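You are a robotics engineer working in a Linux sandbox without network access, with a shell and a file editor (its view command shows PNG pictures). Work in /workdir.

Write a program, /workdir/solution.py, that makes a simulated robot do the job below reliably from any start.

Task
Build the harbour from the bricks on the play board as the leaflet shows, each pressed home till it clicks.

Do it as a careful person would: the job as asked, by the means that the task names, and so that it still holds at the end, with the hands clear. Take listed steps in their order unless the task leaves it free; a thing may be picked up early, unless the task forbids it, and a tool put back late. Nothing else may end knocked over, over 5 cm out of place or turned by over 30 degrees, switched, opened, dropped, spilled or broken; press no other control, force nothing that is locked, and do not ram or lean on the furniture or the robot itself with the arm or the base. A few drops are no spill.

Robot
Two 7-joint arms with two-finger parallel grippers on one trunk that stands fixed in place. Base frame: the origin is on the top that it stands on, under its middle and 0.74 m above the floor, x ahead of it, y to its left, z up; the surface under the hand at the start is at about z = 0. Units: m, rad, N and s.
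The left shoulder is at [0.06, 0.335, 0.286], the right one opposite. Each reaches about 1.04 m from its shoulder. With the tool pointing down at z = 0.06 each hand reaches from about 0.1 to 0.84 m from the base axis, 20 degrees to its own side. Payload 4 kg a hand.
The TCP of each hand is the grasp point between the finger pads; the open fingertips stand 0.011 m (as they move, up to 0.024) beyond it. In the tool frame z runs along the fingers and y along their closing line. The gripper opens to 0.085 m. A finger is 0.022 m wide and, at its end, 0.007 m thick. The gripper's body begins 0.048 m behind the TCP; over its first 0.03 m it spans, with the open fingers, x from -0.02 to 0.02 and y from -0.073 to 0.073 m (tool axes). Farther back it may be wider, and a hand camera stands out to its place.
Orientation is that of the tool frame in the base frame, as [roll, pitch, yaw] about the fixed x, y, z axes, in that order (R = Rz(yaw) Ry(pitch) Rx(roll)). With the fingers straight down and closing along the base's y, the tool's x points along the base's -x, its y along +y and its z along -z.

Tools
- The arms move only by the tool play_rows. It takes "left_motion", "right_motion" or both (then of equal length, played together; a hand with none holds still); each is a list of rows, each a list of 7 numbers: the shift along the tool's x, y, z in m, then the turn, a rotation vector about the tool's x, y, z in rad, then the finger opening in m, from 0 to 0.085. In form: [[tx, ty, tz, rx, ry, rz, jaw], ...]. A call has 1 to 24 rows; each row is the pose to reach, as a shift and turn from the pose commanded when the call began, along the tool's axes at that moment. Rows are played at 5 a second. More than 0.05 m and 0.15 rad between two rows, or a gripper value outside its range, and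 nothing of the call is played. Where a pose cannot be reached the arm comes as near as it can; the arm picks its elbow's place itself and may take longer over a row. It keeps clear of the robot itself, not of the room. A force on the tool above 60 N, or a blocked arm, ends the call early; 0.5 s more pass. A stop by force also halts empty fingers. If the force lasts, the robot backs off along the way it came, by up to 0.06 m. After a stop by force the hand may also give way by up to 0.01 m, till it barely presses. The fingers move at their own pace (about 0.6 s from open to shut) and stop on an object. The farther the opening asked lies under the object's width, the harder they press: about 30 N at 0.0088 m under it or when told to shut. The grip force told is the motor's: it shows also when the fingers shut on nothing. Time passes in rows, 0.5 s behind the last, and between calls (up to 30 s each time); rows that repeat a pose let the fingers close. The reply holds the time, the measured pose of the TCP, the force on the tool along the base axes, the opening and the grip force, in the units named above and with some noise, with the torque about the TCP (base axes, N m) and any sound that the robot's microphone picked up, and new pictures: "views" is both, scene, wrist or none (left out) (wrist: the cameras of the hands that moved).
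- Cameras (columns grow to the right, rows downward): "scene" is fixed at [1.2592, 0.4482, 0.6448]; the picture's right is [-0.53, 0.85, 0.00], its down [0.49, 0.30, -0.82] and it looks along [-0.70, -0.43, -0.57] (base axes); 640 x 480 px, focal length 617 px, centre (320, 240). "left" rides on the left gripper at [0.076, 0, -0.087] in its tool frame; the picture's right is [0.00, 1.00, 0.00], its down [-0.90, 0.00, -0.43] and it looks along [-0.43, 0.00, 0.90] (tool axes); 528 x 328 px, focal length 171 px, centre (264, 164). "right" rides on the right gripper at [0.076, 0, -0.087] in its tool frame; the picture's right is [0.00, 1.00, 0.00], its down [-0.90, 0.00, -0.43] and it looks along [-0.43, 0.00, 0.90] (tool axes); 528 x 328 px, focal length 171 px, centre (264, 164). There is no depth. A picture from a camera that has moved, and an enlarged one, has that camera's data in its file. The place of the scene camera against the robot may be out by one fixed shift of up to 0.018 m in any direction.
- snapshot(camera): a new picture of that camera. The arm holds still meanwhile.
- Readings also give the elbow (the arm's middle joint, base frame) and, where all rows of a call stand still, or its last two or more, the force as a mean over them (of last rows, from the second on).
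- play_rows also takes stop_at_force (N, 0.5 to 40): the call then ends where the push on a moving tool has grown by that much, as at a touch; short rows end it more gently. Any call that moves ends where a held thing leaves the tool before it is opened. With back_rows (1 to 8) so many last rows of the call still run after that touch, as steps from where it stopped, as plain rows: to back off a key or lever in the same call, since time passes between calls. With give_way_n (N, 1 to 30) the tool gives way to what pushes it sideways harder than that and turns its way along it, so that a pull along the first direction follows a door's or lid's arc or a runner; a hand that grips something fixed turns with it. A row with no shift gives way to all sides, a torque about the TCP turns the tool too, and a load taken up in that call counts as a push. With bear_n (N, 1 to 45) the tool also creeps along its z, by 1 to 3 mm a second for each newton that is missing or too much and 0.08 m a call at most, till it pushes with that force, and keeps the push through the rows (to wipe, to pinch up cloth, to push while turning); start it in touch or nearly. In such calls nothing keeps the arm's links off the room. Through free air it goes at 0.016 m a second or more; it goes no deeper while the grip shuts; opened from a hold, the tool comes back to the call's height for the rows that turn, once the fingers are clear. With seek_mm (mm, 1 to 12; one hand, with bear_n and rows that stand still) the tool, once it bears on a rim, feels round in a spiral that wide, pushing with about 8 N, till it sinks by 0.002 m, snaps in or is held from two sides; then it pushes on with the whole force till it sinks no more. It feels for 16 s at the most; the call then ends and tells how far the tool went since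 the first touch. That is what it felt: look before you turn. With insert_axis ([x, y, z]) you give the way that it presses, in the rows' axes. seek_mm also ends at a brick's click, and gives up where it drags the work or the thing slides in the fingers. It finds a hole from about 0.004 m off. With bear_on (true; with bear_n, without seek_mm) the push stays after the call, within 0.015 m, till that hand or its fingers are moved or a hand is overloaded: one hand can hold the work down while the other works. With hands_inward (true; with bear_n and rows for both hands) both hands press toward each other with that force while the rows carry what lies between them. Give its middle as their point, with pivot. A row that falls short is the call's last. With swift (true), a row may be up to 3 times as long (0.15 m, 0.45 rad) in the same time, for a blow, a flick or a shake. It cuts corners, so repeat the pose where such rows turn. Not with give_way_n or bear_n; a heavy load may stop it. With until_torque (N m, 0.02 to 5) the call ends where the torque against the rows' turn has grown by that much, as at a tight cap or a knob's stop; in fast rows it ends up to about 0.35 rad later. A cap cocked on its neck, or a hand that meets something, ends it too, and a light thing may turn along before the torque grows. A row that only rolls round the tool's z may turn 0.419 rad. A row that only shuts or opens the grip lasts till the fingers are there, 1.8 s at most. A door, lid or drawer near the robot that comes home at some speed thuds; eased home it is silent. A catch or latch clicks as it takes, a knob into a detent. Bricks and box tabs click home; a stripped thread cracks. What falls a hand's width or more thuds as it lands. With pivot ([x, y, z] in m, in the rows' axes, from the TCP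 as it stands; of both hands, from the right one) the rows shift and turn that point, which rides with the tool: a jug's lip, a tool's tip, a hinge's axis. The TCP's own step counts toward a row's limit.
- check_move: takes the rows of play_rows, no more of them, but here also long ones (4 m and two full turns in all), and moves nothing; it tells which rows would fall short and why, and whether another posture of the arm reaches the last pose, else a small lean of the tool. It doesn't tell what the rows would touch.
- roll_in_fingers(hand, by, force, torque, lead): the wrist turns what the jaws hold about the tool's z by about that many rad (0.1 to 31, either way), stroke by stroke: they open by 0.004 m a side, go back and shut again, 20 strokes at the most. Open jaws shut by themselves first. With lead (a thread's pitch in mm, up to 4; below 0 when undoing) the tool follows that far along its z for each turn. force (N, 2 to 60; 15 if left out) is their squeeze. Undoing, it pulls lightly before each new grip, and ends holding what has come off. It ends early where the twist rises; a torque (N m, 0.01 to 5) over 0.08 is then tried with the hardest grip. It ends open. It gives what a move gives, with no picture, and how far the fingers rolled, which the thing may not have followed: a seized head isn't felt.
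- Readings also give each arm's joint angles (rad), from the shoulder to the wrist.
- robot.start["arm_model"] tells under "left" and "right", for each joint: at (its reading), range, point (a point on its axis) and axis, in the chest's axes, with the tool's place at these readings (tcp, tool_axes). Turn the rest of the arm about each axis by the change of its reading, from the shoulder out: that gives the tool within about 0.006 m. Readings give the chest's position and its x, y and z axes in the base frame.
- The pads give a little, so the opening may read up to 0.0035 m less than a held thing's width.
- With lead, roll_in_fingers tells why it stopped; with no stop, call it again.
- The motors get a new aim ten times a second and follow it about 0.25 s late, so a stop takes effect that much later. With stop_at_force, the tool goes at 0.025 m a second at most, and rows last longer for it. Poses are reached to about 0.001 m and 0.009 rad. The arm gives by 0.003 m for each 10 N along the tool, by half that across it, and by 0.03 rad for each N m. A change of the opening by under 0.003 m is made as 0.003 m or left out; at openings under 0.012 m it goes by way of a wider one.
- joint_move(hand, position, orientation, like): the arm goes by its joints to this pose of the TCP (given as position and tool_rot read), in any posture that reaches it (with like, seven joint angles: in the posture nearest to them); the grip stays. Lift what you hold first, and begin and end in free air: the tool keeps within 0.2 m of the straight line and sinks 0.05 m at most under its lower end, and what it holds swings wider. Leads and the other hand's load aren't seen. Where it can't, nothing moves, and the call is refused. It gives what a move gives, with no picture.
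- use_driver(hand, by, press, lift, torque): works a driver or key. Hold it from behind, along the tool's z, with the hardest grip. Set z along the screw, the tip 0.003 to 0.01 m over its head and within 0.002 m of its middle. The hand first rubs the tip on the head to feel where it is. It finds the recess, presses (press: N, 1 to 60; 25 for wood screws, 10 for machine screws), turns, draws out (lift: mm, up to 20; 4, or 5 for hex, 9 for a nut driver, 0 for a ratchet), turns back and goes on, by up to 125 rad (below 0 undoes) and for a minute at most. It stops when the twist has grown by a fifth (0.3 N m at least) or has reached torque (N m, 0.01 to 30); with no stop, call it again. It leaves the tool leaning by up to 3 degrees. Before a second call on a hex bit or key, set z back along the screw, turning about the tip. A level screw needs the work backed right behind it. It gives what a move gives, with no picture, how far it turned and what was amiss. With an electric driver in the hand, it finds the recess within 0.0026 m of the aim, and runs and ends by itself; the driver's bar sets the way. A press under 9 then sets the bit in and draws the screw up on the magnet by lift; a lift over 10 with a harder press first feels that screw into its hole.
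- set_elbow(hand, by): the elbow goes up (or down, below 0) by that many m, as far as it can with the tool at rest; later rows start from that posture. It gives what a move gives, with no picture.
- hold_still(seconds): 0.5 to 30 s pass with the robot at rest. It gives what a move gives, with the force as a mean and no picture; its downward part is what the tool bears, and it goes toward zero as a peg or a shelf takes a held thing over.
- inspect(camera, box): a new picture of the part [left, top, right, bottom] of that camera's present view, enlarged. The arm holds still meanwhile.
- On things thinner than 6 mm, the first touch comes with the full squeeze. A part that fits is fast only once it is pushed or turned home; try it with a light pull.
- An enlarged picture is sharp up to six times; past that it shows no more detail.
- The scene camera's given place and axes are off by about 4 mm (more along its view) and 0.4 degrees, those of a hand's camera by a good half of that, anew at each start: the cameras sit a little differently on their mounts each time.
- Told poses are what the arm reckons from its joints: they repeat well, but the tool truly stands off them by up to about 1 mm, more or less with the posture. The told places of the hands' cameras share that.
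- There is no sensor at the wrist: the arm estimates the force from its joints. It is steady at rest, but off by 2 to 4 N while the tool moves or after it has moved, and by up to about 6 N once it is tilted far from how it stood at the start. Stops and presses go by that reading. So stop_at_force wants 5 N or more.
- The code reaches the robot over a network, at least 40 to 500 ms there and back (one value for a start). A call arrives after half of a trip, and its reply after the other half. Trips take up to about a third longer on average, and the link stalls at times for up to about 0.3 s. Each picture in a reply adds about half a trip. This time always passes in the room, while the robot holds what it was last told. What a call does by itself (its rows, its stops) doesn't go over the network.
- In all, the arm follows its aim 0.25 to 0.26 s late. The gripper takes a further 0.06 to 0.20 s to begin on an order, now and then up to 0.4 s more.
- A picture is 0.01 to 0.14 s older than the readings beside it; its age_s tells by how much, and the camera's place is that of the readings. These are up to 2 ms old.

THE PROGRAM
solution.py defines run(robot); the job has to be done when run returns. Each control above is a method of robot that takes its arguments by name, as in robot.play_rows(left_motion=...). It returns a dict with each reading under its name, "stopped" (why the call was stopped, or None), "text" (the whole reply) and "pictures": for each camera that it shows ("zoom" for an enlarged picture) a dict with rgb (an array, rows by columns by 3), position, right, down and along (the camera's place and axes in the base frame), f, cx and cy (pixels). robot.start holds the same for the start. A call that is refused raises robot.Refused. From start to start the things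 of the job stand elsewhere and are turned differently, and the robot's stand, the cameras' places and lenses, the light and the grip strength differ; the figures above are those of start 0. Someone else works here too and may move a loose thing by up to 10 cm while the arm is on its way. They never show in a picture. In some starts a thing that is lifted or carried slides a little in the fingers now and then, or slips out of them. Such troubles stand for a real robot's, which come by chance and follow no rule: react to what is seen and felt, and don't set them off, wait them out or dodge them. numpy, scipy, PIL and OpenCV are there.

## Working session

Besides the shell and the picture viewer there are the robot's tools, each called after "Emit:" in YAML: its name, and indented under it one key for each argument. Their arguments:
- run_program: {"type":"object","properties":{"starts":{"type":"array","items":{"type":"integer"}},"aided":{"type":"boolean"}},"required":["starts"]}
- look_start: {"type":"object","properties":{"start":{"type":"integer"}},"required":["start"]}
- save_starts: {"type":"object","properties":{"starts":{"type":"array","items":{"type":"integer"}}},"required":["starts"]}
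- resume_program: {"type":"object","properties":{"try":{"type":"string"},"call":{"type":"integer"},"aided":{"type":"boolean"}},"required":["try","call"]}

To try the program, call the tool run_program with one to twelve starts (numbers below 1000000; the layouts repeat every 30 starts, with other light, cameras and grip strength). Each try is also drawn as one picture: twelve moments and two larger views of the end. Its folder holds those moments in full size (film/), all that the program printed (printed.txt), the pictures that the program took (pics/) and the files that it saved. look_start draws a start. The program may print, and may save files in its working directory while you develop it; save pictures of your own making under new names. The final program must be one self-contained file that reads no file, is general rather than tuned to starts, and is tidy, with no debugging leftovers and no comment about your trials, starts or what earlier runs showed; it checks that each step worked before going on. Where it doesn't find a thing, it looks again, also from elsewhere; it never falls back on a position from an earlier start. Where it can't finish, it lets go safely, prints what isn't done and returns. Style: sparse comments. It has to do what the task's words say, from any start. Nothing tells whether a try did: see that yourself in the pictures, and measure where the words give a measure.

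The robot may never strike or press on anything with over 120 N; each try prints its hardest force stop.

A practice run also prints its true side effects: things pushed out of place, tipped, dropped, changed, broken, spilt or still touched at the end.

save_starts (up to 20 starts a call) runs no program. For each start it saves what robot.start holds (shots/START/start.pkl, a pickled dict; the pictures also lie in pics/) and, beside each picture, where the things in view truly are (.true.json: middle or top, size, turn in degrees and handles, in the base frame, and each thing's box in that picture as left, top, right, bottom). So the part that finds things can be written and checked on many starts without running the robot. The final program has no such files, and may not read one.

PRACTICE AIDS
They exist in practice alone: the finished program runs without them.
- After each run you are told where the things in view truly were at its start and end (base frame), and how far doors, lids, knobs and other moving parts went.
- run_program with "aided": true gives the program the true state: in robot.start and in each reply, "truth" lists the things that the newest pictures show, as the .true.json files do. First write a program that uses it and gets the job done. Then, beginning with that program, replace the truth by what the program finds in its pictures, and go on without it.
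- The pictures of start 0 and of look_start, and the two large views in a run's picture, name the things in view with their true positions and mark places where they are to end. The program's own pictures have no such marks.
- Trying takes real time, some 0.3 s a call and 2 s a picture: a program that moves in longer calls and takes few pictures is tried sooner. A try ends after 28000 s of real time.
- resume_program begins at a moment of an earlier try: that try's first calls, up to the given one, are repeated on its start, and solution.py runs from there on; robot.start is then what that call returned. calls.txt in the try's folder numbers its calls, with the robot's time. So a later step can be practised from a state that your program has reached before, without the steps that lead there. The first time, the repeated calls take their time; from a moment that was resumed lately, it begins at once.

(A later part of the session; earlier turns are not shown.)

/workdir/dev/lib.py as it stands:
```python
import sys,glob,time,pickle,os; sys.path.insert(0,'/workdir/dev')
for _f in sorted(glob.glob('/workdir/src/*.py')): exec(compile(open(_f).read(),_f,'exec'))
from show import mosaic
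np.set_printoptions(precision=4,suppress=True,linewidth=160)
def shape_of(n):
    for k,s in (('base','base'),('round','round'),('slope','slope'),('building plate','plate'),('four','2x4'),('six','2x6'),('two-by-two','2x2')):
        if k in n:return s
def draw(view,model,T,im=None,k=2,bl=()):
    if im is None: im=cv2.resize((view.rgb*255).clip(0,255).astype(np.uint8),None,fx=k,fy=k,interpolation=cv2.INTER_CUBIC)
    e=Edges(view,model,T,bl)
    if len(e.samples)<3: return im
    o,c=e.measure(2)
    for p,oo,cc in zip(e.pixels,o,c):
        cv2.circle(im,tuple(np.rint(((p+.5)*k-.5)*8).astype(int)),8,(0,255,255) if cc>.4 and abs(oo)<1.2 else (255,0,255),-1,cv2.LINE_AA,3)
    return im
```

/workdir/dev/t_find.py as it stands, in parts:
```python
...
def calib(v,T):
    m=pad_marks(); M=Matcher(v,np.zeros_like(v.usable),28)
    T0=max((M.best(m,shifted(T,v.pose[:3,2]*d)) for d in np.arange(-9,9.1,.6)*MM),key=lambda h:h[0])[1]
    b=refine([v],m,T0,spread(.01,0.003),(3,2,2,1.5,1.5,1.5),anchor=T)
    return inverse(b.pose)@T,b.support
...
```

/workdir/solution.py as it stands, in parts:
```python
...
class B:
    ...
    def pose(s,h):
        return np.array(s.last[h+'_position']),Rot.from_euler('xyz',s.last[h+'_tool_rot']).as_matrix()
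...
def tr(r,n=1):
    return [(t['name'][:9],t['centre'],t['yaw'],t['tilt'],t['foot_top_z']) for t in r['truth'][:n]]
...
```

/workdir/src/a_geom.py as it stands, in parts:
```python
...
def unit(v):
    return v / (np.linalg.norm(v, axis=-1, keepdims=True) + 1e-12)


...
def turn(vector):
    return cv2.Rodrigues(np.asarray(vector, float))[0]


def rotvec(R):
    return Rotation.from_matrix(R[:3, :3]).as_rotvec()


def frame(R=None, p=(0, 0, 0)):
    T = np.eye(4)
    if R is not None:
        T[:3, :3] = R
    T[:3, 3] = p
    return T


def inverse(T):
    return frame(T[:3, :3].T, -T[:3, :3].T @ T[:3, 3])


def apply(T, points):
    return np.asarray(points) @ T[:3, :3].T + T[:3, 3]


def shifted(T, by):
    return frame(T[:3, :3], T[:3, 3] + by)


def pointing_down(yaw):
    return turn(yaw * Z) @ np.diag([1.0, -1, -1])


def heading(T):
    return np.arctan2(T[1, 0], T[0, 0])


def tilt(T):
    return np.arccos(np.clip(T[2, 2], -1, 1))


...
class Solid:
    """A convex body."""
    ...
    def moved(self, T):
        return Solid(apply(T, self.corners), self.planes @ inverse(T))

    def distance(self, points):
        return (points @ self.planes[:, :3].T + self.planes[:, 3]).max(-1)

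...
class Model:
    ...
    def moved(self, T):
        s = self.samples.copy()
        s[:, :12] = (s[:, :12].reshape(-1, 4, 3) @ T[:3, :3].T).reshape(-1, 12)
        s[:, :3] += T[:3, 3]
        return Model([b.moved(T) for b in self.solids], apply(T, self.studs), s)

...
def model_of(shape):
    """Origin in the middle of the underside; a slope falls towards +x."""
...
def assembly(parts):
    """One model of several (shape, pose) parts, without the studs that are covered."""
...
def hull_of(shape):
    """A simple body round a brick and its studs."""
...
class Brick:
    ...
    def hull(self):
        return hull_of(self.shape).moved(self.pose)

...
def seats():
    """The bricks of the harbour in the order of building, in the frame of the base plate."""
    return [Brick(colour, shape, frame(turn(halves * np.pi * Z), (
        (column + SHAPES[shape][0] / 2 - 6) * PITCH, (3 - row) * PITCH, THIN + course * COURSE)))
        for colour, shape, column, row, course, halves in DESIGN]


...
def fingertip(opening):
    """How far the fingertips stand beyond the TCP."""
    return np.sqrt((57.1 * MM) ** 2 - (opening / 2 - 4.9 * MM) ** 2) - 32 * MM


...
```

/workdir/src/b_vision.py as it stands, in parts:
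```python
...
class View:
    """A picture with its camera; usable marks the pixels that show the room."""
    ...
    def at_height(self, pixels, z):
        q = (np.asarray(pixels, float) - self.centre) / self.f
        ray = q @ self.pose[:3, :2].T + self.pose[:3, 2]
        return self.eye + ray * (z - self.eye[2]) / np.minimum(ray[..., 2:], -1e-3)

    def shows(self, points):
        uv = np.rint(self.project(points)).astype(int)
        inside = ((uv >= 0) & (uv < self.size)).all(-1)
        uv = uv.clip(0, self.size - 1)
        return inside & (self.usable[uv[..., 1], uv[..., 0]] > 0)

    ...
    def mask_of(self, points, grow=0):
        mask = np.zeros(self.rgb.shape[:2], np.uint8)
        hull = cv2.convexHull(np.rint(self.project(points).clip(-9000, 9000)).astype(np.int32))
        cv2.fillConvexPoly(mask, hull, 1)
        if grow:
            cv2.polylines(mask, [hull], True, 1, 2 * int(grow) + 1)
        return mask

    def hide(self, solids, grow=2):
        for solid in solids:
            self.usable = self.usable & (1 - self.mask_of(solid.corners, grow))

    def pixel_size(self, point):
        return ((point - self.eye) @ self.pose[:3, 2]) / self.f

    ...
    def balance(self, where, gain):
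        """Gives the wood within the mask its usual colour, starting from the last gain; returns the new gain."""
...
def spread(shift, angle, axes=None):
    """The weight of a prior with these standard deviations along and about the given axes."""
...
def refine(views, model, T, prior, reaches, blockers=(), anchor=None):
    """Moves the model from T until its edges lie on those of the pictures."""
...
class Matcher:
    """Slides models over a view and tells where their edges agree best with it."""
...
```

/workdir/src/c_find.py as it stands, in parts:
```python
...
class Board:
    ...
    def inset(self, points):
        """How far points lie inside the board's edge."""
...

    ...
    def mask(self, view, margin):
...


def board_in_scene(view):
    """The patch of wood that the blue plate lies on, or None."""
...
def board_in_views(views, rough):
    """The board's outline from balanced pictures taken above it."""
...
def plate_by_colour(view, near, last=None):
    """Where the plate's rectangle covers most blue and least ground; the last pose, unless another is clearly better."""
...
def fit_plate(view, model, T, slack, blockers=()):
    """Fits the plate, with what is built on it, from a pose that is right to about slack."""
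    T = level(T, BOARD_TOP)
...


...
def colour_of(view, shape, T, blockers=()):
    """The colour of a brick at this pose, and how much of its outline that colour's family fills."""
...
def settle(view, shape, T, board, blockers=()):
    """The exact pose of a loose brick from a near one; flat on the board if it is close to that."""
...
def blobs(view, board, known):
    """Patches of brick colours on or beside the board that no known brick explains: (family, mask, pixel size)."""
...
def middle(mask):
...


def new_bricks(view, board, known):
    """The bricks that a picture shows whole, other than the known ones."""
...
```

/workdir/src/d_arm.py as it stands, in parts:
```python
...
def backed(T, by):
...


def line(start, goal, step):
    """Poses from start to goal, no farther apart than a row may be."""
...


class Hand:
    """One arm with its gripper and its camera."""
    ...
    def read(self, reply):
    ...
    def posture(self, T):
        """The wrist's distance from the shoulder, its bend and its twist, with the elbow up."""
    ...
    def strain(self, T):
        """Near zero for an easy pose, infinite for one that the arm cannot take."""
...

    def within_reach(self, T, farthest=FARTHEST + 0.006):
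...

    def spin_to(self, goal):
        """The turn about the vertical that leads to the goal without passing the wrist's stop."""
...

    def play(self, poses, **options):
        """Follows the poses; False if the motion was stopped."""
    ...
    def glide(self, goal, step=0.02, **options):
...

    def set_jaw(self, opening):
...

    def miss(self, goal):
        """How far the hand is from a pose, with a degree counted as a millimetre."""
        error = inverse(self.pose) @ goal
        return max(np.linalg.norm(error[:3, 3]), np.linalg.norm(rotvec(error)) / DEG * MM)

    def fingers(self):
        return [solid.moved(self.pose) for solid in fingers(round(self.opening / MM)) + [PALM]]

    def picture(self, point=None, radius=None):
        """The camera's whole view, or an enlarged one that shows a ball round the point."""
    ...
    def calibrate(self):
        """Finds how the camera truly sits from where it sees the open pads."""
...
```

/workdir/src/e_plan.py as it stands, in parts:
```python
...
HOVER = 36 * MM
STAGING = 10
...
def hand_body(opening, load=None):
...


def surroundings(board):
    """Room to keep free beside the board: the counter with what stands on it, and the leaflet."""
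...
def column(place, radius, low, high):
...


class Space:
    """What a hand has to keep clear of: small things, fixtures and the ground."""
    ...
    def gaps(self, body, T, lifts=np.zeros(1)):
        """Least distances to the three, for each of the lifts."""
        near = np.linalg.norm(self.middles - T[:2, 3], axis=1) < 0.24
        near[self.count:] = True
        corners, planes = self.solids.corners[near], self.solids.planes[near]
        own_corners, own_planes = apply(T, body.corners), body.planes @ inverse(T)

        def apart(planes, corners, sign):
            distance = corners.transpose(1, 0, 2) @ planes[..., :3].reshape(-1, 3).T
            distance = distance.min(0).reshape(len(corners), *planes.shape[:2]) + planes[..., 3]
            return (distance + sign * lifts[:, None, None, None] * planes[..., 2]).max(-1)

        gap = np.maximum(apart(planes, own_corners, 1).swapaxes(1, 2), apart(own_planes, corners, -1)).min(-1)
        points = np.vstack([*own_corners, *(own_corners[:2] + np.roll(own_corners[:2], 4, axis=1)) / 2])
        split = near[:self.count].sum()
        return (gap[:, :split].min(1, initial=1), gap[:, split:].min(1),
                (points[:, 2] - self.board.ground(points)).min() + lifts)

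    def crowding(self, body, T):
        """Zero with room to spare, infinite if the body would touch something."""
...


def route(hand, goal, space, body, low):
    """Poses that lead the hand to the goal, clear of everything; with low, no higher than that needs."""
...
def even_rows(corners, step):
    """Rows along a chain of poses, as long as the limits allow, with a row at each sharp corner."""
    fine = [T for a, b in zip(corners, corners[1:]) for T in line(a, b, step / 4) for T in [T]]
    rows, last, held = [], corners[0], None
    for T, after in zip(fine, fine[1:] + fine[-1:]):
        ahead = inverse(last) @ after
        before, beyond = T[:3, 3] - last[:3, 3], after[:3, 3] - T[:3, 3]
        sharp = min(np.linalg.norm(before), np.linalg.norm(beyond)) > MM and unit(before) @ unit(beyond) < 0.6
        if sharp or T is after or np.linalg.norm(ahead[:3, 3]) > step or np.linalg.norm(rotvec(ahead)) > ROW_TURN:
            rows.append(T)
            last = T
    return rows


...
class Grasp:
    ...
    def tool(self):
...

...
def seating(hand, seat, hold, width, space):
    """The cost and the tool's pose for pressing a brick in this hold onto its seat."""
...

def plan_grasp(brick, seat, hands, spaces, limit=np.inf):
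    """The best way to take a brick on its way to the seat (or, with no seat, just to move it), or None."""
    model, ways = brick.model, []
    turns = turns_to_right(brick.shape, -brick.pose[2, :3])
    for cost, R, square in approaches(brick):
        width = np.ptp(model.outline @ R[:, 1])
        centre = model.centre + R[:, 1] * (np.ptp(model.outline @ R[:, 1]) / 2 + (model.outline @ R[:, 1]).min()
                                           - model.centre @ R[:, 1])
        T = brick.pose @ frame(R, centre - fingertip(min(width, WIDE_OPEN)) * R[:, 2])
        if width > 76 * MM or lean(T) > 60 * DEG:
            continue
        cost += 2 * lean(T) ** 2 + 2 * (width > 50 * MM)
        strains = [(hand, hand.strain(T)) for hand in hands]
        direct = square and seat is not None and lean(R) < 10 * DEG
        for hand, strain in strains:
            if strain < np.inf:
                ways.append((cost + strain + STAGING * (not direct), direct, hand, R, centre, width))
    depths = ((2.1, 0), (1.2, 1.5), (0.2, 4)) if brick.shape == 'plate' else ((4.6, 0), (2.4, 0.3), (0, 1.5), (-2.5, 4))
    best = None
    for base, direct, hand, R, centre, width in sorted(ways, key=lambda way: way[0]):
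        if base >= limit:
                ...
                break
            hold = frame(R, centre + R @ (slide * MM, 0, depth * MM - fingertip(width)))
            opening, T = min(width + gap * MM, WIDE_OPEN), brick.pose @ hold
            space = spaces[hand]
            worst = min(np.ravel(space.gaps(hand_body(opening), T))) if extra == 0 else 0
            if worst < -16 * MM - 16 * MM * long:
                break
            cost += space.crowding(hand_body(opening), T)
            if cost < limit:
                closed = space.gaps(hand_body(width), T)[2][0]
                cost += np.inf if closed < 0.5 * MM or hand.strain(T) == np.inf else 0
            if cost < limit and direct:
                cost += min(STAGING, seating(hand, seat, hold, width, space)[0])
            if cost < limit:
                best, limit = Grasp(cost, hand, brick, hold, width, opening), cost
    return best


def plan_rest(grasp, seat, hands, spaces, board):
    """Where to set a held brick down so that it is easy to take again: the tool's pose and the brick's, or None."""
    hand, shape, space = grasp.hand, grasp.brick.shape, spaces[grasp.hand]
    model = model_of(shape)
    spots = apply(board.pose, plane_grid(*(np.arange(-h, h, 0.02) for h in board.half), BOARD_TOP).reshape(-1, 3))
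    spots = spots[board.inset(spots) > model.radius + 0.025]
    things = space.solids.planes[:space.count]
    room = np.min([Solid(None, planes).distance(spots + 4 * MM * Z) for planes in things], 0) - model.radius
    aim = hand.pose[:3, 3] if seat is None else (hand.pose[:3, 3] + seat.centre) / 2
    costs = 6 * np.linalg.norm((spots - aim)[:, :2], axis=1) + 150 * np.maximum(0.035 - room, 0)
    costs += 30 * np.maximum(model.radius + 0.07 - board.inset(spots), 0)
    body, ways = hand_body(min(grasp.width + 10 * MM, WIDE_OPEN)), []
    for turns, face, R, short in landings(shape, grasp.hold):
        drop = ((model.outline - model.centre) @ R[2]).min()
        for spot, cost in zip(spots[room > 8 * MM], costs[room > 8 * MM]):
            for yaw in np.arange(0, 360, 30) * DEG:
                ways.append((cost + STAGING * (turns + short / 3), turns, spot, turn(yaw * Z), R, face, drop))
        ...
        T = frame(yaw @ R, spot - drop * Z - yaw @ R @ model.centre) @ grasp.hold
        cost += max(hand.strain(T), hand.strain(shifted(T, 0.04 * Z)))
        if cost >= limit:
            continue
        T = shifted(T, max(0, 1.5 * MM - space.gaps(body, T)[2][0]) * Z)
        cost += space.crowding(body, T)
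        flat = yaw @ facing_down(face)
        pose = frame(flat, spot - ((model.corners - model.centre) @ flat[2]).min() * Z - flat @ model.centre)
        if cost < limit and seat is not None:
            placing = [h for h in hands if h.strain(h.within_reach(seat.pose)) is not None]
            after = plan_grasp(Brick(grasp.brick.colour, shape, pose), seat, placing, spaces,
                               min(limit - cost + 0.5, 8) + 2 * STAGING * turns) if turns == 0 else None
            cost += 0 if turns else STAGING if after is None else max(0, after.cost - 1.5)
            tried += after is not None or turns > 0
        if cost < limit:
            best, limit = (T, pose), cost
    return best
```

View /workdir/v/a.png

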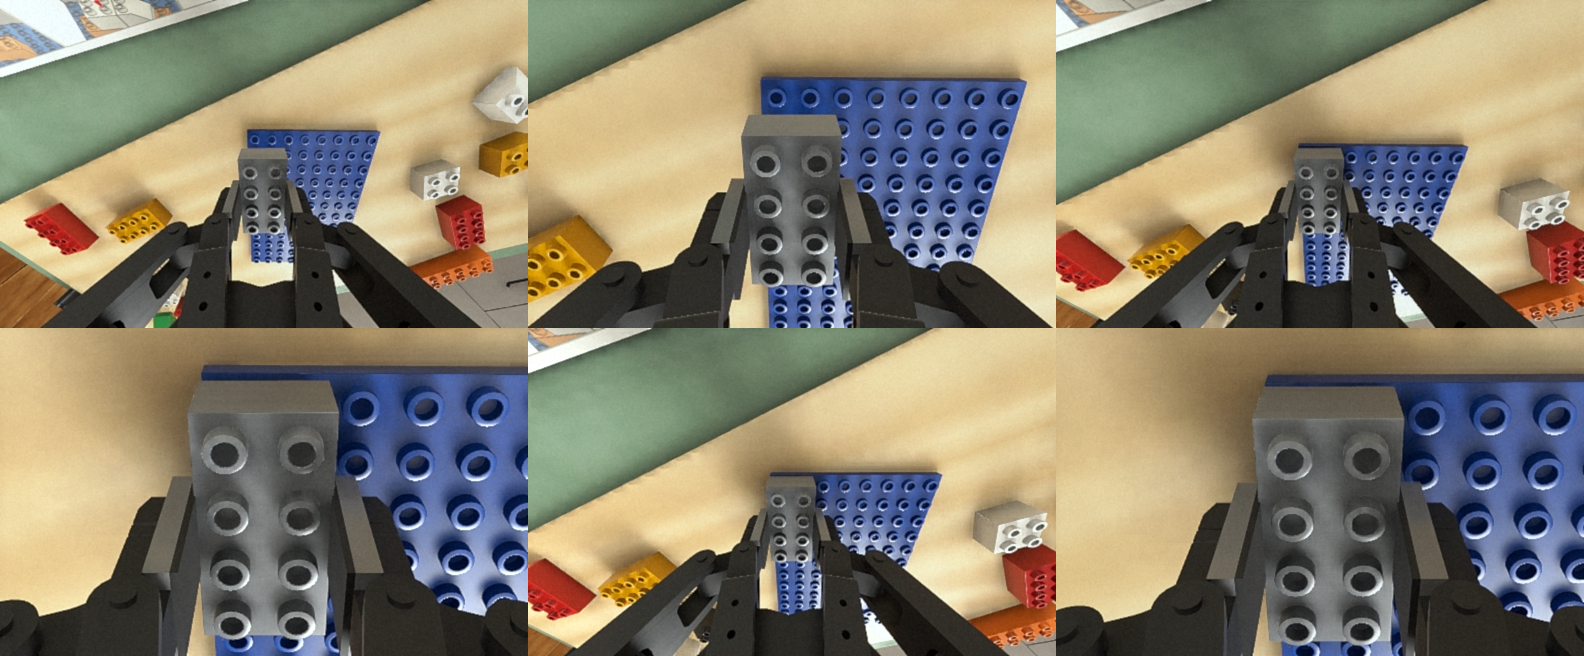

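```bash
cd /workdir && python3 - <<'EOF'
import re
p='src/e_plan.py'; s=open(p).read()
s=s.replace("for T in line(a, b, step / 4) for T in [T]]","for T in line(a, b, step / 4)]")
s=s.replace("rows, last, held = [], corners[0], None","rows, last = [], corners[0]")
old=s[s.index("        if cost < limit and seat is not None:\n            placing"):s.index("        if cost < limit:\n            best, limit = (T, pose), cost")]
new='''        if cost < limit and seat is not None and turns == 0:
            after = plan_grasp(Brick(seat.colour, shape, pose), seat, spaces, min(limit - cost, 7) + 1.5)
            cost += STAGING if after is None else max(0, after.cost - 1.5)
            tried += after is not None
'''
s=s.replace(old,new)
s=s.replace("def plan_grasp(brick, seat, hands, spaces, limit=np.inf):","def plan_grasp(brick, seat, spaces, limit=np.inf):")
s=s.replace("strains = [(hand, hand.strain(T)) for hand in hands]","strains = [(hand, hand.strain(T)) for hand in spaces]")
s=s.replace("def plan_rest(grasp, seat, hands, spaces, board):","def plan_rest(grasp, seat, spaces, board):")
open(p,'w').write(s)

p='src/c_find.py'; s=open(p).read()
s+='''

def fit_held(view, shape, tool, hold, fingers_there):
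    """The pose of a brick between the pads, where it may have slid and swivelled since it was last seen."""
    model, T = model_of(shape), tool @ inverse(hold)
    view = View(view.rgb, view.pose, view.f, view.centre)
    centre = apply(T, model.centre)
    crop = view.crop(centre, model.radius + 14 * MM, 0.3 * MM)
    spin = 0.3 if shape == 'round' else 0.025
    prior = spread([4 * MM, 0.8 * MM, 3 * MM], [0.025, 0.12, spin], tool)
    reaches = (6, 5, 4, 3, 2.5, 2, 2, 1.5, 1.5)
    best = refine([crop], model, T, prior, reaches, fingers_there)
    if best.support > 0.7:
        return best
    coarse = view.crop(centre, model.radius + 22 * MM, 0.6 * MM)
    matcher, tries = Matcher(coarse, np.zeros_like(coarse.usable), 20), []
    for pitch, sunk, yaw in product(range(-40, 41, 10), (-4, 0, 4, 8), (-30, -15, 0, 15, 30, 45) if spin > 0.1 else (0,)):
        R = turn(pitch * DEG * tool[:3, 1]) @ T[:3, :3] @ turn(yaw * DEG * Z)
        tries.append(matcher.best(model, frame(R, centre + sunk * MM * tool[:3, 2] - R @ model.centre), fingers_there))
    for _, T in sorted(tries, key=lambda t: -t[0])[:4]:
        fit = refine([crop], model, T, prior, reaches, fingers_there)
        if fit.evidence > best.evidence:
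            best = fit
    return best
'''
open(p,'w').write(s)
EOF
cat > src/f_job.py <<'EOF'


# ---------------------------------------------------------------- keeping track of the workplace

class Mishap(Exception):
    """A step did not work out."""


@lru_cache(None)
def harbour(count):
    """The plate with the first bricks on it."""
    return assembly([('base', np.eye(4))] + [(seat.shape, seat.pose) for seat in seats()[:count]])


def apart(A, B):
    """How far two poses differ, with a degree counted as a millimetre."""
    error = inverse(A) @ B
    return max(np.linalg.norm(error[:3, 3]), np.linalg.norm(rotvec(error)) / DEG * MM)


class Workplace:
    """What is known of the board, the plate and the bricks, and how the hands get about among them."""

    def __init__(self, robot):
        self.robot = robot
        self.hands = [Hand(robot, name) for name in ('left', 'right')]
        self.board = self.plate = self.held = None
        self.seats, self.done, self.loose = seats(), 0, []

    def standing(self):
        return [] if self.plate is None else [seat.moved(self.plate) for seat in self.seats[:self.done]]

    def base(self):
        return [] if self.plate is None else [hull_of('base').moved(self.plate)]

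    def fixtures(self, hand):
        other = next(h for h in self.hands if h is not hand)
        return surroundings(self.board) + [column(h.shoulder, 0.06, 0, 0.34) for h in self.hands] + [
            column(other.rest[:3, 3], 0.11, other.rest[2, 3] - 0.02, 0.8)]

    def spaces(self, without=()):
        things = self.base() + [brick.hull for brick in self.standing() + self.loose if brick not in without]
        return {hand: Space(self.board, things, self.fixtures(hand)) for hand in self.hands}

    def bring(self, hand, goal, opening=None):
        """Takes a hand to a pose in free air, after parking the other."""
        for other in self.hands:
            if other is not hand and apart(other.pose, other.rest) > 0.02:
                self.travel(other, other.rest)
        self.travel(hand, goal, opening)

    def travel(self, hand, goal, opening=None):
        load = self.held.load if self.held and self.held.hand is hand else None
        hand.jaw = hand.jaw if opening is None else opening
        body = hand_body(max(hand.opening, hand.jaw), load)
        for _ in range(2):
            if not hand.play(route(hand, goal, self.spaces()[hand], body, load is not None)):
                raise Mishap(f'the {hand.name} hand was stopped on its way')
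            if apart(hand.pose, goal) < 4 * MM:
                return
            note('short', hand.name, (hand.pose - goal)[:3, 3] / MM, apart(hand.pose, goal) / MM, hand.joints, hand.posture(goal))  #D
        if apart(hand.pose, goal) > 12 * MM:
            raise Mishap(f'the {hand.name} hand fell short')

    def look(self, hand, point=None, radius=None):
        view = hand.picture(point, radius)
        view.hide(hand.fingers())
        if self.held and self.held.hand is hand:
            view.hide([self.held.load.moved(hand.pose)], 2 * MM / view.pixel_size(hand.pose[:3, 3]))
        bare = self.board.mask(view, 0)
        for solid in self.base() + [brick.hull for brick in self.standing() + self.loose]:
            if view.pixel_size(solid.corners).min() > 0:
                bare &= 1 - view.mask_of(solid.corners, 2)
        hand.gain = view.balance(bare, hand.gain)
        return view

    def blockers(self, brick):
        return [b.body for b in self.standing() + self.loose
                if b is not brick and np.linalg.norm(b.centre - brick.centre) < 0.12]

    def study(self, view):
        """Confirms or forgets the loose bricks that a sharp picture shows whole, and adds new ones."""
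        doubtful = []
        for brick in list(self.loose):
            if view.pixel_size(brick.centre) > 0.8 * MM or not view.shows(brick.hull.corners).all():
                continue
            blockers = self.blockers(brick)
            fit = settle(view, brick.shape, brick.pose, self.board, blockers)
            if fit.share < 0.6:
                continue
            colour, filled = colour_of(view, brick.shape, fit.pose, blockers)
            brick.pose, brick.support = fit.pose, fit.support * (colour == brick.colour and filled > 0.5)
            if brick.support < 0.66:
                self.loose.remove(brick)
                doubtful += [brick] * (brick.support > 0.45)
                note('doubt', brick, brick.centre, round(fit.support, 2), colour, round(filled, 2))  #D
        found = new_bricks(view, self.board, self.standing() + self.loose)
        for brick in doubtful:
            rivals = [b for b in found if b.hull.distance(brick.centre) < 0 or brick.hull.distance(b.centre) < 0]
            if all(b.support < brick.support + (0.03 if str(b) == str(brick) else -0.02) for b in rivals):
                found = [b for b in found if b not in rivals] + [brick]
        self.loose += found
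        note('found', [f'{b} {b.centre.round(3)} t{tilt(b.pose) / DEG:.0f} s{b.support:.2f}' for b in found]) if found else 0  #D

    def scan(self, hand, point, radius):
        """Takes an overview and enlarges every spot in it that is not accounted for."""
        overview, seen = self.look(hand, point, radius), []
        for brick in list(self.loose):
            if overview.shows(brick.hull.corners).all():
                colour, filled = colour_of(overview, brick.shape, brick.pose, self.blockers(brick))
                if colour and filled < 0.25:
                    self.loose.remove(brick)
                    note('gone', brick, brick.centre)  #D
        while len(seen) < 16:
            spots = [overview.at_height(middle(blob), 20 * MM)
                     for _, blob, _ in blobs(overview, self.board, self.standing() + self.loose)]
            spots = [p for p in spots if np.linalg.norm(p - point) < 1.6 * radius
                     and all(np.linalg.norm(p - q) > 0.025 for q in seen)]
            if not spots:
                break
            seen.append(min(spots, key=lambda p: np.linalg.norm(p - point)))
            self.study(self.look(hand, seen[-1], 0.07))

    def overlook(self, point, height, turned=0.0):
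        """Brings the nearer hand above a point."""
        hand = min(self.hands, key=lambda h: np.linalg.norm(h.shoulder - point))
        yaw = np.arctan2(*(point - hand.shoulder)[1::-1]) + turned
        self.bring(hand, hand.within_reach(frame(pointing_down(yaw), (*point[:2], height)), 0.695), WIDE_OPEN)
        return hand

    def track_plate(self, hand, point, radius, slack):
        view = self.look(hand, point, radius)
        fit = fit_plate(view, harbour(self.done), self.plate, slack, [b.body for b in self.loose])
        note('plate', round(fit.support, 2), round(fit.length, 2), (inverse(self.plate) @ fit.pose)[:3, 3] / MM)  #D
        return view, fit

    def find_plate(self, hand):
        """Finds the plate in the hand's wide view, however far it has moved."""
        wide, last = self.look(hand), self.plate
        wide.hide([brick.hull for brick in self.loose if wide.pixel_size(brick.centre) > 0])
        rough = plate_by_colour(wide, self.board.point(0, 0) if last is None else last[:3, 3], last)
        if rough is None:
            raise Mishap('the base plate is not in sight')
        if rough is not last:
            self.plate = rough
            fit = self.track_plate(hand, rough[:3, 3], 0.11, 4 * MM)[1]
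            self.plate = fit.pose if fit.support > 0.3 else rough

    def find_board(self):
        for attempt in range(3):
            pictures = self.robot.start['pictures'] if attempt == 0 else {
                name: self.robot.snapshot(camera=name)['pictures'][name] for name in ('scene', 'left', 'right')}
            for name in ('scene', 'left', 'right'):
                self.board = self.board or board_in_scene(View.of(pictures[name]))
            if self.board:
                return
            for hand in self.hands:
                hand.glide(shifted(hand.rest, (0.1 * attempt, 0, 0.03)), 0.04, stop_at_force=15)
        raise Mishap('the play board is not in sight')

    def survey(self):
        """Looks over the whole board from above each half of it."""
        self.find_board()
        views = []
        for side in (0.21, -0.21):
            hand = self.overlook(self.board.point(-0.01, side), 0.36)
            views.append(self.look(hand))
        self.board = board_in_views(views, self.board)
        self.find_plate(hand)
        for side in (-0.21, 0.21):
            self.scan(self.overlook(self.board.point(-0.01, side), 0.36), self.board.point(0, side), 0.2)

    def search(self, wanted, near):
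        """Looks for a brick from one place after another, beginning near a point."""
        places = [self.board.point(0, y) for y in np.linspace(-0.33, 0.33, 5)]
        places.sort(key=lambda p: np.linalg.norm(p - near))
        for height, turned in ((0.24, 0), (0.2, 1.4), (0.2, -1.4)):
            for point in [near] + places:
                self.scan(self.overlook(point, height, turned), point, 0.15)
                if any(str(brick) == wanted for brick in self.loose):
                    return
        raise Mishap(f'no {wanted} is in sight')


# ---------------------------------------------------------------- building

ARM_GIVE = 0.3 * MM


def square_holds(shape):
    centre = model_of(shape).centre + (fingertip(2 * PITCH) - 2.4 * MM) * Z
    return [frame(pointing_down(yaw), centre) for yaw in (0, np.pi)]


class Builder(Workplace):

    def effort(self, plate, limit=np.inf):
        """How hard the harbour is to build with the plate in this pose."""
        bricks, total = [seat.moved(plate) for seat in self.seats], 0
        if min(self.board.inset(brick.body.corners).min() for brick in bricks[self.done:]) < -4 * MM:
            return np.inf
        for k in range(len(bricks) - 1, self.done - 1, -1):
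            things, costs = [hull_of('base').moved(plate)] + [brick.hull for brick in bricks[:k]], []
            for hand in self.hands:
                space = Space(self.board, things, self.fixtures(hand))
                costs.append(min(seating(hand, bricks[k], hold, 2 * PITCH, space)[0] for hold in square_holds(bricks[k].shape)))
            total += min(costs) + min(max(costs), 5) / 2 + (np.inf if min(costs) > 4.5 else 0)
            if total >= limit:
                return np.inf
        return total

    def choose_site(self):
        """Which way round to build, and the least shift of the plate that brings every seat within reach."""
        ways = [self.plate] + [self.plate @ frame(turn(np.pi * Z))] * (self.done == 0)
        inward = unit((self.board.point(-0.1, 0) - self.plate[:3, 3]) * (1, 1, 0))
        best, limit = None, np.inf
        for length in np.arange(0, 0.16, 0.015):
            for angle in (0, 0.4, -0.4, 0.8, -0.8) if length else (0,):
                shift = length * turn(angle * Z) @ inward
                for way in ways:
                    swept = hull_of('base').moved(shifted(way, shift))
                    toll = 300 * length + 8 * (length > 0) + 4 * sum(
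                        swept.distance(brick.body.corners * (1, 1, 0) + 12 * MM * Z).min() < 5 * MM for brick in self.loose)
                    cost = toll + self.effort(shifted(way, shift), limit - toll) if toll < limit else np.inf
                    if cost < limit:
                        best, limit = (way, shift), cost
        if best is None:
            raise Mishap('there is no place for the plate within reach')
        note('site', best[1], round(limit, 1))  #D
        return best

    def prepare_plate(self):
        for _ in range(3):
            self.plate, shift = self.choose_site()
            if not shift.any():
                return
            self.drag_plate(shift + 6 * MM * unit(shift))

    def drag_plate(self, shift):
        """Slides the plate over the board with the open fingertips on its studs."""
        goal = hull_of('base').moved(shifted(self.plate, shift))
        for brick in list(self.loose):
            if goal.distance(brick.body.corners * (1, 1, 0) + 12 * MM * Z).min() < 3 * MM:
                self.clear_away(brick, [goal])
        ways = []
        for (hand, space), ahead, yaw in product(self.spaces().items(), (0.015, 0.035), np.arange(12) * 30 * DEG):
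            T = frame(pointing_down(yaw), self.plate[:3, 3] + ahead * unit(shift))
            T = shifted(T, (THIN + STUD_HEIGHT + fingertip(WIDE_OPEN) + 6 * MM) * Z)
            cost = sum(hand.strain(P) + space.crowding(hand_body(WIDE_OPEN), P) for P in (T, shifted(T, shift)))
            ways.append((cost + abs(T[:3, 1] @ unit(shift)) + 20 * ahead, hand, T))
        cost, hand, T = min(ways, key=lambda way: way[0])
        if cost == np.inf:
            raise Mishap('the base plate is out of reach')
        self.bring(hand, hand.within_reach(shifted(T, 0.06 * Z)), WIDE_OPEN)
        before = self.plate
        self.find_plate(hand)
        if apart(self.plate, before) > 0.012:
            return
        hand.glide(T)
        hand.glide(shifted(T, -9.5 * MM * Z), 1.5 * MM, stop_at_force=8)
        note('drag', hand.pose[:3, 3], hand.force)  #D
        hand.glide(shifted(hand.pose, shift), 8 * MM)
        hand.glide(shifted(hand.pose, 0.03 * Z))
        self.plate = shifted(self.plate, shift)
        self.overlook(self.plate[:3, 3], 0.22)
        self.find_plate(min(self.hands, key=lambda h: np.linalg.norm(h.shoulder - self.plate[:3, 3])))

    def standoff(self, hand, T, by, body):
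        """A pose some way back from T, along the tool if there is room for that."""
        space = self.spaces()[hand]
        ways = [hand.within_reach(P) for P in (backed(T, by), shifted(T, by * Z))]
        return max(ways, key=lambda P: min(space.gaps(body, P)[1][0], 5 * MM))

    def take(self, grasp):
        """Picks a brick up; False if it is not where it was, and has to be planned for anew."""
        hand, brick, body = grasp.hand, grasp.brick, hand_body(grasp.opening)
        planned = brick.pose
        self.bring(hand, self.standoff(hand, grasp.tool, 0.085, body), grasp.opening)
        self.study(self.look(hand, brick.centre, 0.07))
        if brick not in self.loose:
            self.scan(hand, brick.centre, 0.14)
            return False
        room = self.spaces([brick])[hand].crowding(body, grasp.tool)
        if apart(brick.pose, planned) > 8 * MM or room == np.inf:
            return False
        self.travel(hand, self.standoff(hand, grasp.tool, 0.04, body))
        view, blockers = self.look(hand, brick.centre, brick.model.radius + 0.015), self.blockers(brick)
        fit = settle(view, brick.shape, brick.pose, self.board, blockers)
        note('close', brick, round(fit.support, 2), round(fit.share, 2), (fit.pose - brick.pose)[:3, 3] / MM, f't{tilt(fit.pose) / DEG:.0f}')  #D
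        if fit.support < 0.42 or colour_of(view, brick.shape, fit.pose, blockers)[0] != brick.colour:
            self.loose.remove(brick)
            return False
        brick.pose = fit.pose
        above = backed(grasp.tool, 0.028)
        arrived = hand.play(line(hand.pose, above, 0.005) + line(above, grasp.tool, 0.005), stop_at_force=9)
        if not arrived and apart(hand.pose, grasp.tool) > 3 * MM:
            hand.glide(above)
            raise Mishap(f'a finger met something beside the {brick}')
        note('at grasp', (inverse(grasp.tool) @ hand.pose)[:3, 3] / MM, hand.force)  #D
        hand.set_jaw(0.0)
        self.loose.remove(brick)
        self.held = grasp
        note('gripped', round(hand.opening / MM, 1), round(grasp.width / MM, 1), hand.force)  #D
        if not -6 * MM < hand.opening - grasp.width < 4 * MM:
            raise Mishap(f'the fingers did not close on the {brick}')
        if not hand.glide(hand.within_reach(shifted(backed(hand.pose, 0.015), 0.02 * Z)), 0.012):
            raise Mishap(f'the {brick} was not lifted')
        self.check_hold(self.look(hand, apply(hand.pose @ inverse(grasp.hold), brick.model.centre), 0.045))
        return True

    def check_hold(self, view):
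        grasp = self.held
        hand = grasp.hand
        if hand.opening < grasp.width - 8 * MM:
            raise Mishap(f'the {grasp.brick} has slipped out')
        fit = fit_held(view, grasp.brick.shape, hand.pose, grasp.hold, hand.fingers())
        change = grasp.hold @ inverse(hand.pose) @ fit.pose  #D
        note('held', round(fit.support, 2), change[:3, 3] / MM, rotvec(change) / DEG)  #D
        if fit.support < 0.45:
            raise Mishap(f'the {grasp.brick} is not seen in the fingers')
        grasp.hold = inverse(fit.pose) @ hand.pose

    def let_go(self, extra):
        hand = self.held.hand
        hand.set_jaw(min(hand.opening + extra, WIDE_OPEN))
        self.held = None

    def set_down(self, seat=None, keep_off=()):
        """Puts the held brick on a free part of the board."""
        grasp, spaces = self.held, self.spaces()
        hand, brick = grasp.hand, grasp.brick
        for _ in range(3):
            rest = plan_rest(grasp, seat, self.spaces(), self.board, keep_off)
            if rest is None:
                raise Mishap(f'there is no room to put the {brick} down')
            T, brick.pose = rest
            self.travel(hand, hand.within_reach(shifted(T, 0.05 * Z)))
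            view = self.look(hand, brick.centre, 0.07)
            self.study(view)
            if self.spaces()[hand].gaps(hand_body(grasp.width, grasp.load), T)[0][0] > 3 * MM:
                break
        hand.glide(shifted(T, 8 * MM * Z), 0.01)
        hand.glide(shifted(T, -0.5 * MM * Z), 2 * MM, stop_at_force=6)
        note('set down', brick, brick.centre, hand.force)  #D
        self.let_go(10 * MM)
        self.loose.append(brick)
        hand.glide(hand.within_reach(backed(hand.pose, 0.045)), 0.012)

    def clear_away(self, brick, keep_off):
        grasp = plan_grasp(brick, None, self.spaces([brick]))
        if grasp and self.take(grasp):
            self.set_down(None, keep_off)
        return grasp is not None

    def sight_seat(self, seat, slack):
        """Measures the held brick and the harbour in one picture; gives the tool's pose with the brick home."""
        grasp = self.held
        view, fit = self.track_plate(grasp.hand, apply(self.plate, seat.centre) + 12 * MM * Z, 0.055, slack)
        self.check_hold(view)
        if fit.support < 0.35:
            raise Mishap('the plate is not where it was')
        self.plate = fit.pose
        return self.tool_at(seat)

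    def tool_at(self, seat):
        grasp = self.held
        ways = [self.plate @ seat.pose @ frame(turn(quarters * np.pi / 2 * Z)) @ grasp.hold
                for quarters in range(0, 4, SHAPES[seat.shape][3])]
        return min(ways, key=lambda T: np.linalg.norm(rotvec(inverse(T) @ grasp.hand.pose)))

    def aside(self, seat):
        """A small shift away from the neighbours in the same course."""
        beside = [unit((seat.centre - other.centre) * (1, 0, 0)) for other in self.seats[:self.done]
                  if abs(other.pose[2, 3] - seat.pose[2, 3]) < MM and other.body.distance(seat.body.corners).min() < 2 * MM]
        return self.plate[:3, :3] @ sum(beside, np.zeros(3)) * 2.5 * MM

    def place(self, seat):
        """Presses the held brick onto its seat; False if this hold does not allow that."""
        grasp = self.held
        hand = grasp.hand
        for _ in range(4):
            T = seating(hand, seat.moved(self.plate), grasp.hold, grasp.width, self.spaces()[hand])[1]
            if T is None:
                return False
            self.travel(hand, shifted(T, HOVER * Z))
            self.find_plate(hand)
            if apart(self.tool_at(seat), T) > 8 * MM:
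                continue
            goal = self.sight_seat(seat, 3 * MM)
            if apart(goal, T) > 8 * MM:
                continue
            above, low = (shifted(goal, self.aside(seat) + height * Z) for height in (HOVER - 6 * MM, 9 * MM))
            if hand.play(line(hand.pose, above, 0.004) + line(above, low, 0.004), stop_at_force=8):
                goal = self.sight_seat(seat, 1.5 * MM)
                if apart(goal, low) < 13 * MM and self.press(seat, goal):
                    return True
            hand.glide(shifted(hand.pose, 0.03 * Z), 0.008)
        raise Mishap(f'the {seat} does not go onto its seat')

    def push(self, hand, most):
        """Bears down step by step, without side force, until a click or this force; then takes the load off."""
        start, idle, aimed, clicked = hand.pose, hand.force, np.zeros(3), False
        step = -10 * MM * Z
        for _ in range(8):
            hand.glide(shifted(hand.pose, step), 2 * MM)
            aimed, force, clicked = aimed + step, hand.force - idle, hand.clicked
            sunk = start[2, 3] - hand.pose[2, 3]
            note('push', (hand.pose - start)[:3, 3] / MM, force, clicked)  #D
            if clicked or force[2] > most - 2 or sunk > 11 * MM:
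                break
            side = force * (1, 1, 0)
            step = 0.5 * ARM_GIVE * max(0, np.linalg.norm(side) - 2) * unit(side) - min(9, most - force[2]) * ARM_GIVE * Z
        hand.glide(shifted(hand.pose, hand.pose[:3, 3] - start[:3, 3] - aimed), 4 * MM)
        return clicked

    def press(self, seat, goal):
        hand = self.held.hand
        poised = shifted(goal, 6.5 * MM * Z)
        for _ in range(3):
            hand.glide(poised)
            error = (hand.pose - poised)[:2, 3]
            note('poised', error / MM, rotvec(inverse(poised) @ hand.pose) / DEG)  #D
            if np.linalg.norm(error) < 0.5 * MM:
                break
        clicked = self.push(hand, 38)
        if not clicked:
            error = (hand.pose - self.sight_seat(seat, 2 * MM))[:3, 3]
            note('no click', error / MM)  #D
            if np.linalg.norm(error[:2]) > 1.0 * MM or error[2] > 3.8 * MM:
                return False
        self.let_go(7 * MM)
        hand.glide(hand.within_reach(shifted(hand.pose, 0.045 * Z)), 0.012)
        for _ in range(3):
            self.check_seat(hand, seat)
            if clicked:
                self.done += 1
                return True
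            clicked = self.tamp(hand, seat)
        raise Mishap(f'the {seat} does not click')

    def check_seat(self, hand, seat):
        """Makes sure that a brick which was let go stands on its seat."""
        brick = seat.moved(self.plate)
        view = self.look(hand, brick.centre, 0.06)
        whole = fit_plate(view, harbour(self.done + 1), self.plate, 3 * MM)
        self.plate = whole.pose if whole.support > 0.35 else self.plate
        brick = seat.moved(self.plate)
        crop = view.crop(brick.centre, brick.model.radius + 8 * MM, 0.3 * MM)
        fit = refine([crop], brick.model, brick.pose, spread(2 * MM, 0.03), (6, 4, 3, 2, 2, 1.5), self.blockers(brick))
        off = (inverse(brick.pose) @ fit.pose)[:3, 3]
        note('seated', round(whole.support, 2), round(fit.support, 2), off / MM, rotvec(inverse(brick.pose) @ fit.pose) / DEG)  #D
        if fit.support < 0.35 or np.linalg.norm(off[:2]) > 3 * MM:
            raise Mishap(f'the {seat} is not on its seat')

    def tamp(self, hand, seat):
        """Presses on a brick's studs with the shut fingertips."""
        brick = seat.moved(self.plate)
        top = apply(brick.pose, brick.model.studs.mean(0) + STUD_HEIGHT * Z)
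        ways = [frame(pointing_down(heading(brick.pose) + k * np.pi / 2), top + (fingertip(0) + 6.5 * MM) * Z)
                for k in ((1, 3) if seat.shape == 'slope' else range(4))]
        space = self.spaces()[hand]
        T = min(ways, key=lambda T: hand.strain(T) + space.crowding(hand_body(0), T) + abs(hand.spin_to(T)) / 3)
        self.travel(hand, hand.within_reach(shifted(T, 0.02 * Z)), 0.0 if seat.shape == 'slope' else 9 * MM)
        hand.glide(T, 4 * MM, stop_at_force=8)
        clicked = self.push(hand, 52)
        hand.glide(hand.within_reach(shifted(hand.pose, 0.03 * Z)))
        hand.set_jaw(0.05)
        return clicked

    def in_the_way(self, seat):
        """The loose bricks that lie on the plate or where the fingers have to go at this seat."""
        brick = seat.moved(self.plate)
        room = Solid(apply(brick.pose, box((-0.018, 0.018), (-0.04, 0.04), (0, 0.1))))
        return [b for b in self.loose if min(room.distance(b.hull.corners).min(), brick.hull.distance(b.centre) - 0.01) < 0]

    def advance(self, seat):
        """One move towards the next seat; raises Mishap if it goes wrong."""
        target = seat.moved(self.plate)
        bricks = [brick for brick in self.loose if str(brick) == str(seat)]
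        if not bricks:
            return self.search(str(seat), self.last_seen)
        for brick in self.in_the_way(seat):
            if brick not in bricks and self.clear_away(brick, []):
                return None
        best, limit = None, np.inf
        for brick in sorted(bricks, key=lambda b: -b.support):
            doubt = 40 * max(0, 0.62 - brick.support)
            grasp = plan_grasp(brick, target, self.spaces([brick]), limit - doubt)
            if grasp:
                best, limit = grasp, grasp.cost + doubt
        if best is None:
            brick = max(bricks, key=lambda b: b.support)
            others = sorted(self.loose, key=lambda b: np.linalg.norm(b.centre - brick.centre))[1:4]
            if not any(self.clear_away(other, [brick.hull]) for other in others):
                self.loose.remove(brick)
                raise Mishap(f'the {brick} cannot be gripped')
            return None
        note('plan', best.hand.name, best.brick, best.brick.centre, f'cost {best.cost:.1f} lean {lean(best.tool) / DEG:.0f} hold {lean(best.hold) / DEG:.0f}', best.hold[:3, 3] / MM)  #D
        self.last_seen = best.brick.centre
        if self.take(best) and not self.place(seat):
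            self.set_down(seat.moved(self.plate))

    def recover(self):
        """Empties the hands safely and lifts them."""
        if self.held:
            hand = self.held.hand
            self.last_seen = hand.pose[:3, 3]
            if hand.opening > 12 * MM and hand.pose[2, 3] > 0.055:
                try:
                    self.set_down()
                except Mishap as mishap:
                    print(mishap)
        if self.held:
            self.let_go(12 * MM)
        for hand in self.hands:
            if hand.pose[2, 3] < 0.16:
                hand.glide(hand.within_reach(shifted(hand.pose, 0.05 * Z)), 0.012)

    def build(self):
        for hand in self.hands:
            if not hand.calibrate():
                hand.glide(shifted(hand.pose, 0.04 * Z))
                hand.calibrate()
        self.survey()
        self.last_seen = self.board.point(0, 0)
        self.prepare_plate()
        while self.done < len(self.seats):
            done = self.done
            note('=== seat', done, self.seats[done])  #D
            for _ in range(16):
                try:
                    self.advance(self.seats[done])
                except Mishap as mishap:
                    print(f'{mishap}; trying again')
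                    self.recover()
                if self.done > done:
                    break
            else:
                raise Mishap(f'the {self.seats[done]} could not be set')


def run(robot):
    builder = Builder(robot)
    try:
        builder.build()
    except (Mishap, robot.Refused) as trouble:
        print(f'Stopped: {trouble}.')
        builder.recover()
    for hand in builder.hands:
        builder.travel(hand, hand.rest, WIDE_OPEN)
    missing = [str(seat) for seat in builder.seats[builder.done:]]
    print(f'Not set: {", ".join(missing)}.' if missing else 'The harbour is built.')
EOF
python3 - <<'EOF'
p='/workdir/src/e_plan.py'; s=open(p).read()
s=s.replace("def plan_rest(grasp, seat, spaces, board):","def plan_rest(grasp, seat, spaces, board, keep_off):")
s=s.replace("""    things = space.solids.planes[:space.count]
    room = np.min([Solid(None, planes).distance(spots + 4 * MM * Z) for planes in things], 0) - model.radius
""","""    things = [Solid(None, planes) for planes in space.solids.planes[:space.count]]
    room = np.min([solid.distance(spots + 4 * MM * Z) for solid in things]
                  + [solid.distance(spots + 4 * MM * Z) - 0.025 for solid in keep_off], 0) - model.radius
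""")
s=s.replace("def apart(planes","def beyond(planes").replace("np.maximum(apart(planes, own_corners, 1).swapaxes(1, 2), apart(own_planes","np.maximum(beyond(planes, own_corners, 1).swapaxes(1, 2), beyond(own_planes")
open(p,'w').write(s)
p='/workdir/src/d_arm.py'; s=open(p).read()
a=s.index("    def miss(self, goal):"); b=s.index("    def fingers(self):")
s=s[:a]+s[b:]
open(p,'w').write(s)
EOF
cat > dev/harness.py <<'EOF'


# ---- development harness
import pickle as _pickle, time as _time, traceback as _tb
np.set_printoptions(precision=3, suppress=True, linewidth=200)
_LOG, _CALLS = [], []
def note(*a):
    clock = next((c[2]['clock'] for c in _CALLS[::-1] if 'clock' in c[2]), 0)
    _LOG.append(f'[{len(_CALLS)} {clock:.0f}] ' + ' '.join(str(x.round(3 if np.abs(x).max() < 1 else 1)) if isinstance(x, np.ndarray) else str(x) for x in a))
_print = print
def print(*a):
    note('!!', *a); _print(*a)
class _Recorder:
    def __init__(s, robot): s._r = robot; s.start = robot.start; s.Refused = robot.Refused
    def __getattr__(s, name):
        def call(**k):
            try: r = getattr(s._r, name)(**k)
            except s.Refused as e:
                _CALLS.append((name, k, {'refused': str(e)})); note('REFUSED', e); raise
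            lean = dict(r)
            if r.get('pictures'): lean['pictures'] = {n: {**p, 'rgb': None} for n, p in r['pictures'].items()}
            _CALLS.append((name, k, lean))
            for row in r.get('text', '').splitlines():
                if 'heard' in row and 'click' not in row: note('SOUND', row)
            return r
        return call
_run = run
def run(robot):
    t0 = _time.time()
    try: _run(_Recorder(robot))
    except Exception:
        _LOG.append(_tb.format_exc()); _print(_tb.format_exc()[-700:])
    note('real', round(_time.time() - t0), 'cpu', round(_time.process_time()))
    _print(_LOG[-1])
    open('log.txt', 'w').write('\n'.join(_LOG) + '\n')
    _pickle.dump((robot.start, _CALLS), open('calls.pkl', 'wb'))
EOF
cat > dev/build.py <<'EOF'
import sys,glob
src=''.join(open(f).read() for f in sorted(glob.glob('/workdir/src/*.py')))
if 'final' in sys.argv:
    src=''.join(l for l in src.splitlines(True) if not l.rstrip().endswith('#D'))
else:
    for a in sys.argv[1:]:
        src+='\n'+open(a).read()
    src+=open('/workdir/dev/harness.py').read()
open('/workdir/solution.py','w').write(src)
compile(src,'solution.py','exec'); print(len(src.splitlines()),'lines')
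EOF
cat >> dev/lib.py <<'EOF'
def note(*a): print('   ',*[x.round(3 if np.abs(x).max()<1 else 1) if isinstance(x,np.ndarray) else x for x in a]) if VERBOSE[0] else 0
VERBOSE=[1]
EOF
cat > dev/mk_layouts.py <<'EOF'
from t_find import *
def one(f):
    D=pickle.load(open(f,'rb'))
    rough=board_in_scene(View.of(D['start']['pictures']['scene']))
    C={};G={};V=[]
    for p in D['pics']:
        T=frame(p['pose'][1],p['pose'][0]); v=View.of(p['pic']); h=p['hand']
        if p['tag']=='pads': C[h],s=calib(v,T); G[h]=np.ones(3); continue
        v=View(v.rgb,T@C[h]@inverse(T)@v.pose,v.f,v.centre)
        v.hide([s.moved(T) for s in fingers(round(p['open']/MM))+[PALM]])
        G[h]=v.balance(rough.mask(v,0),G[h]); V.append((p['tag'],v))
    W=[v for t,v in V if t=='wide']
    board=board_in_views(W,rough); tr=D['truth'][0]
    B=[]
    for t,v in V:
        if t=='tile': B+=new_bricks(v,board,B)
    return int(f.split('start')[1].split('/')[0]),dict(board=(board.pose,board.half),plate=frame(turn(tr['yaw']*DEG*Z),(*tr['centre'][:2],BOARD_TOP)),bricks=[(b.colour,b.shape,b.pose,b.support) for b in B])
if __name__=='__main__':
    from multiprocessing import Pool
    cv2.setNumThreads(1)
    with Pool(2) as p: L=dict(p.map(one,sorted(glob.glob('runs/00[78]_*/data.pkl'))))
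    pickle.dump(L,open('dev/layouts.pkl','wb'))
EOF
time OMP_NUM_THREADS=1 python3 dev/mk_layouts.py; ls shots/0
```

```text
pics
start.pkl
real	1m5.115s
user	2m4.063s
sys	0m0.942s
```

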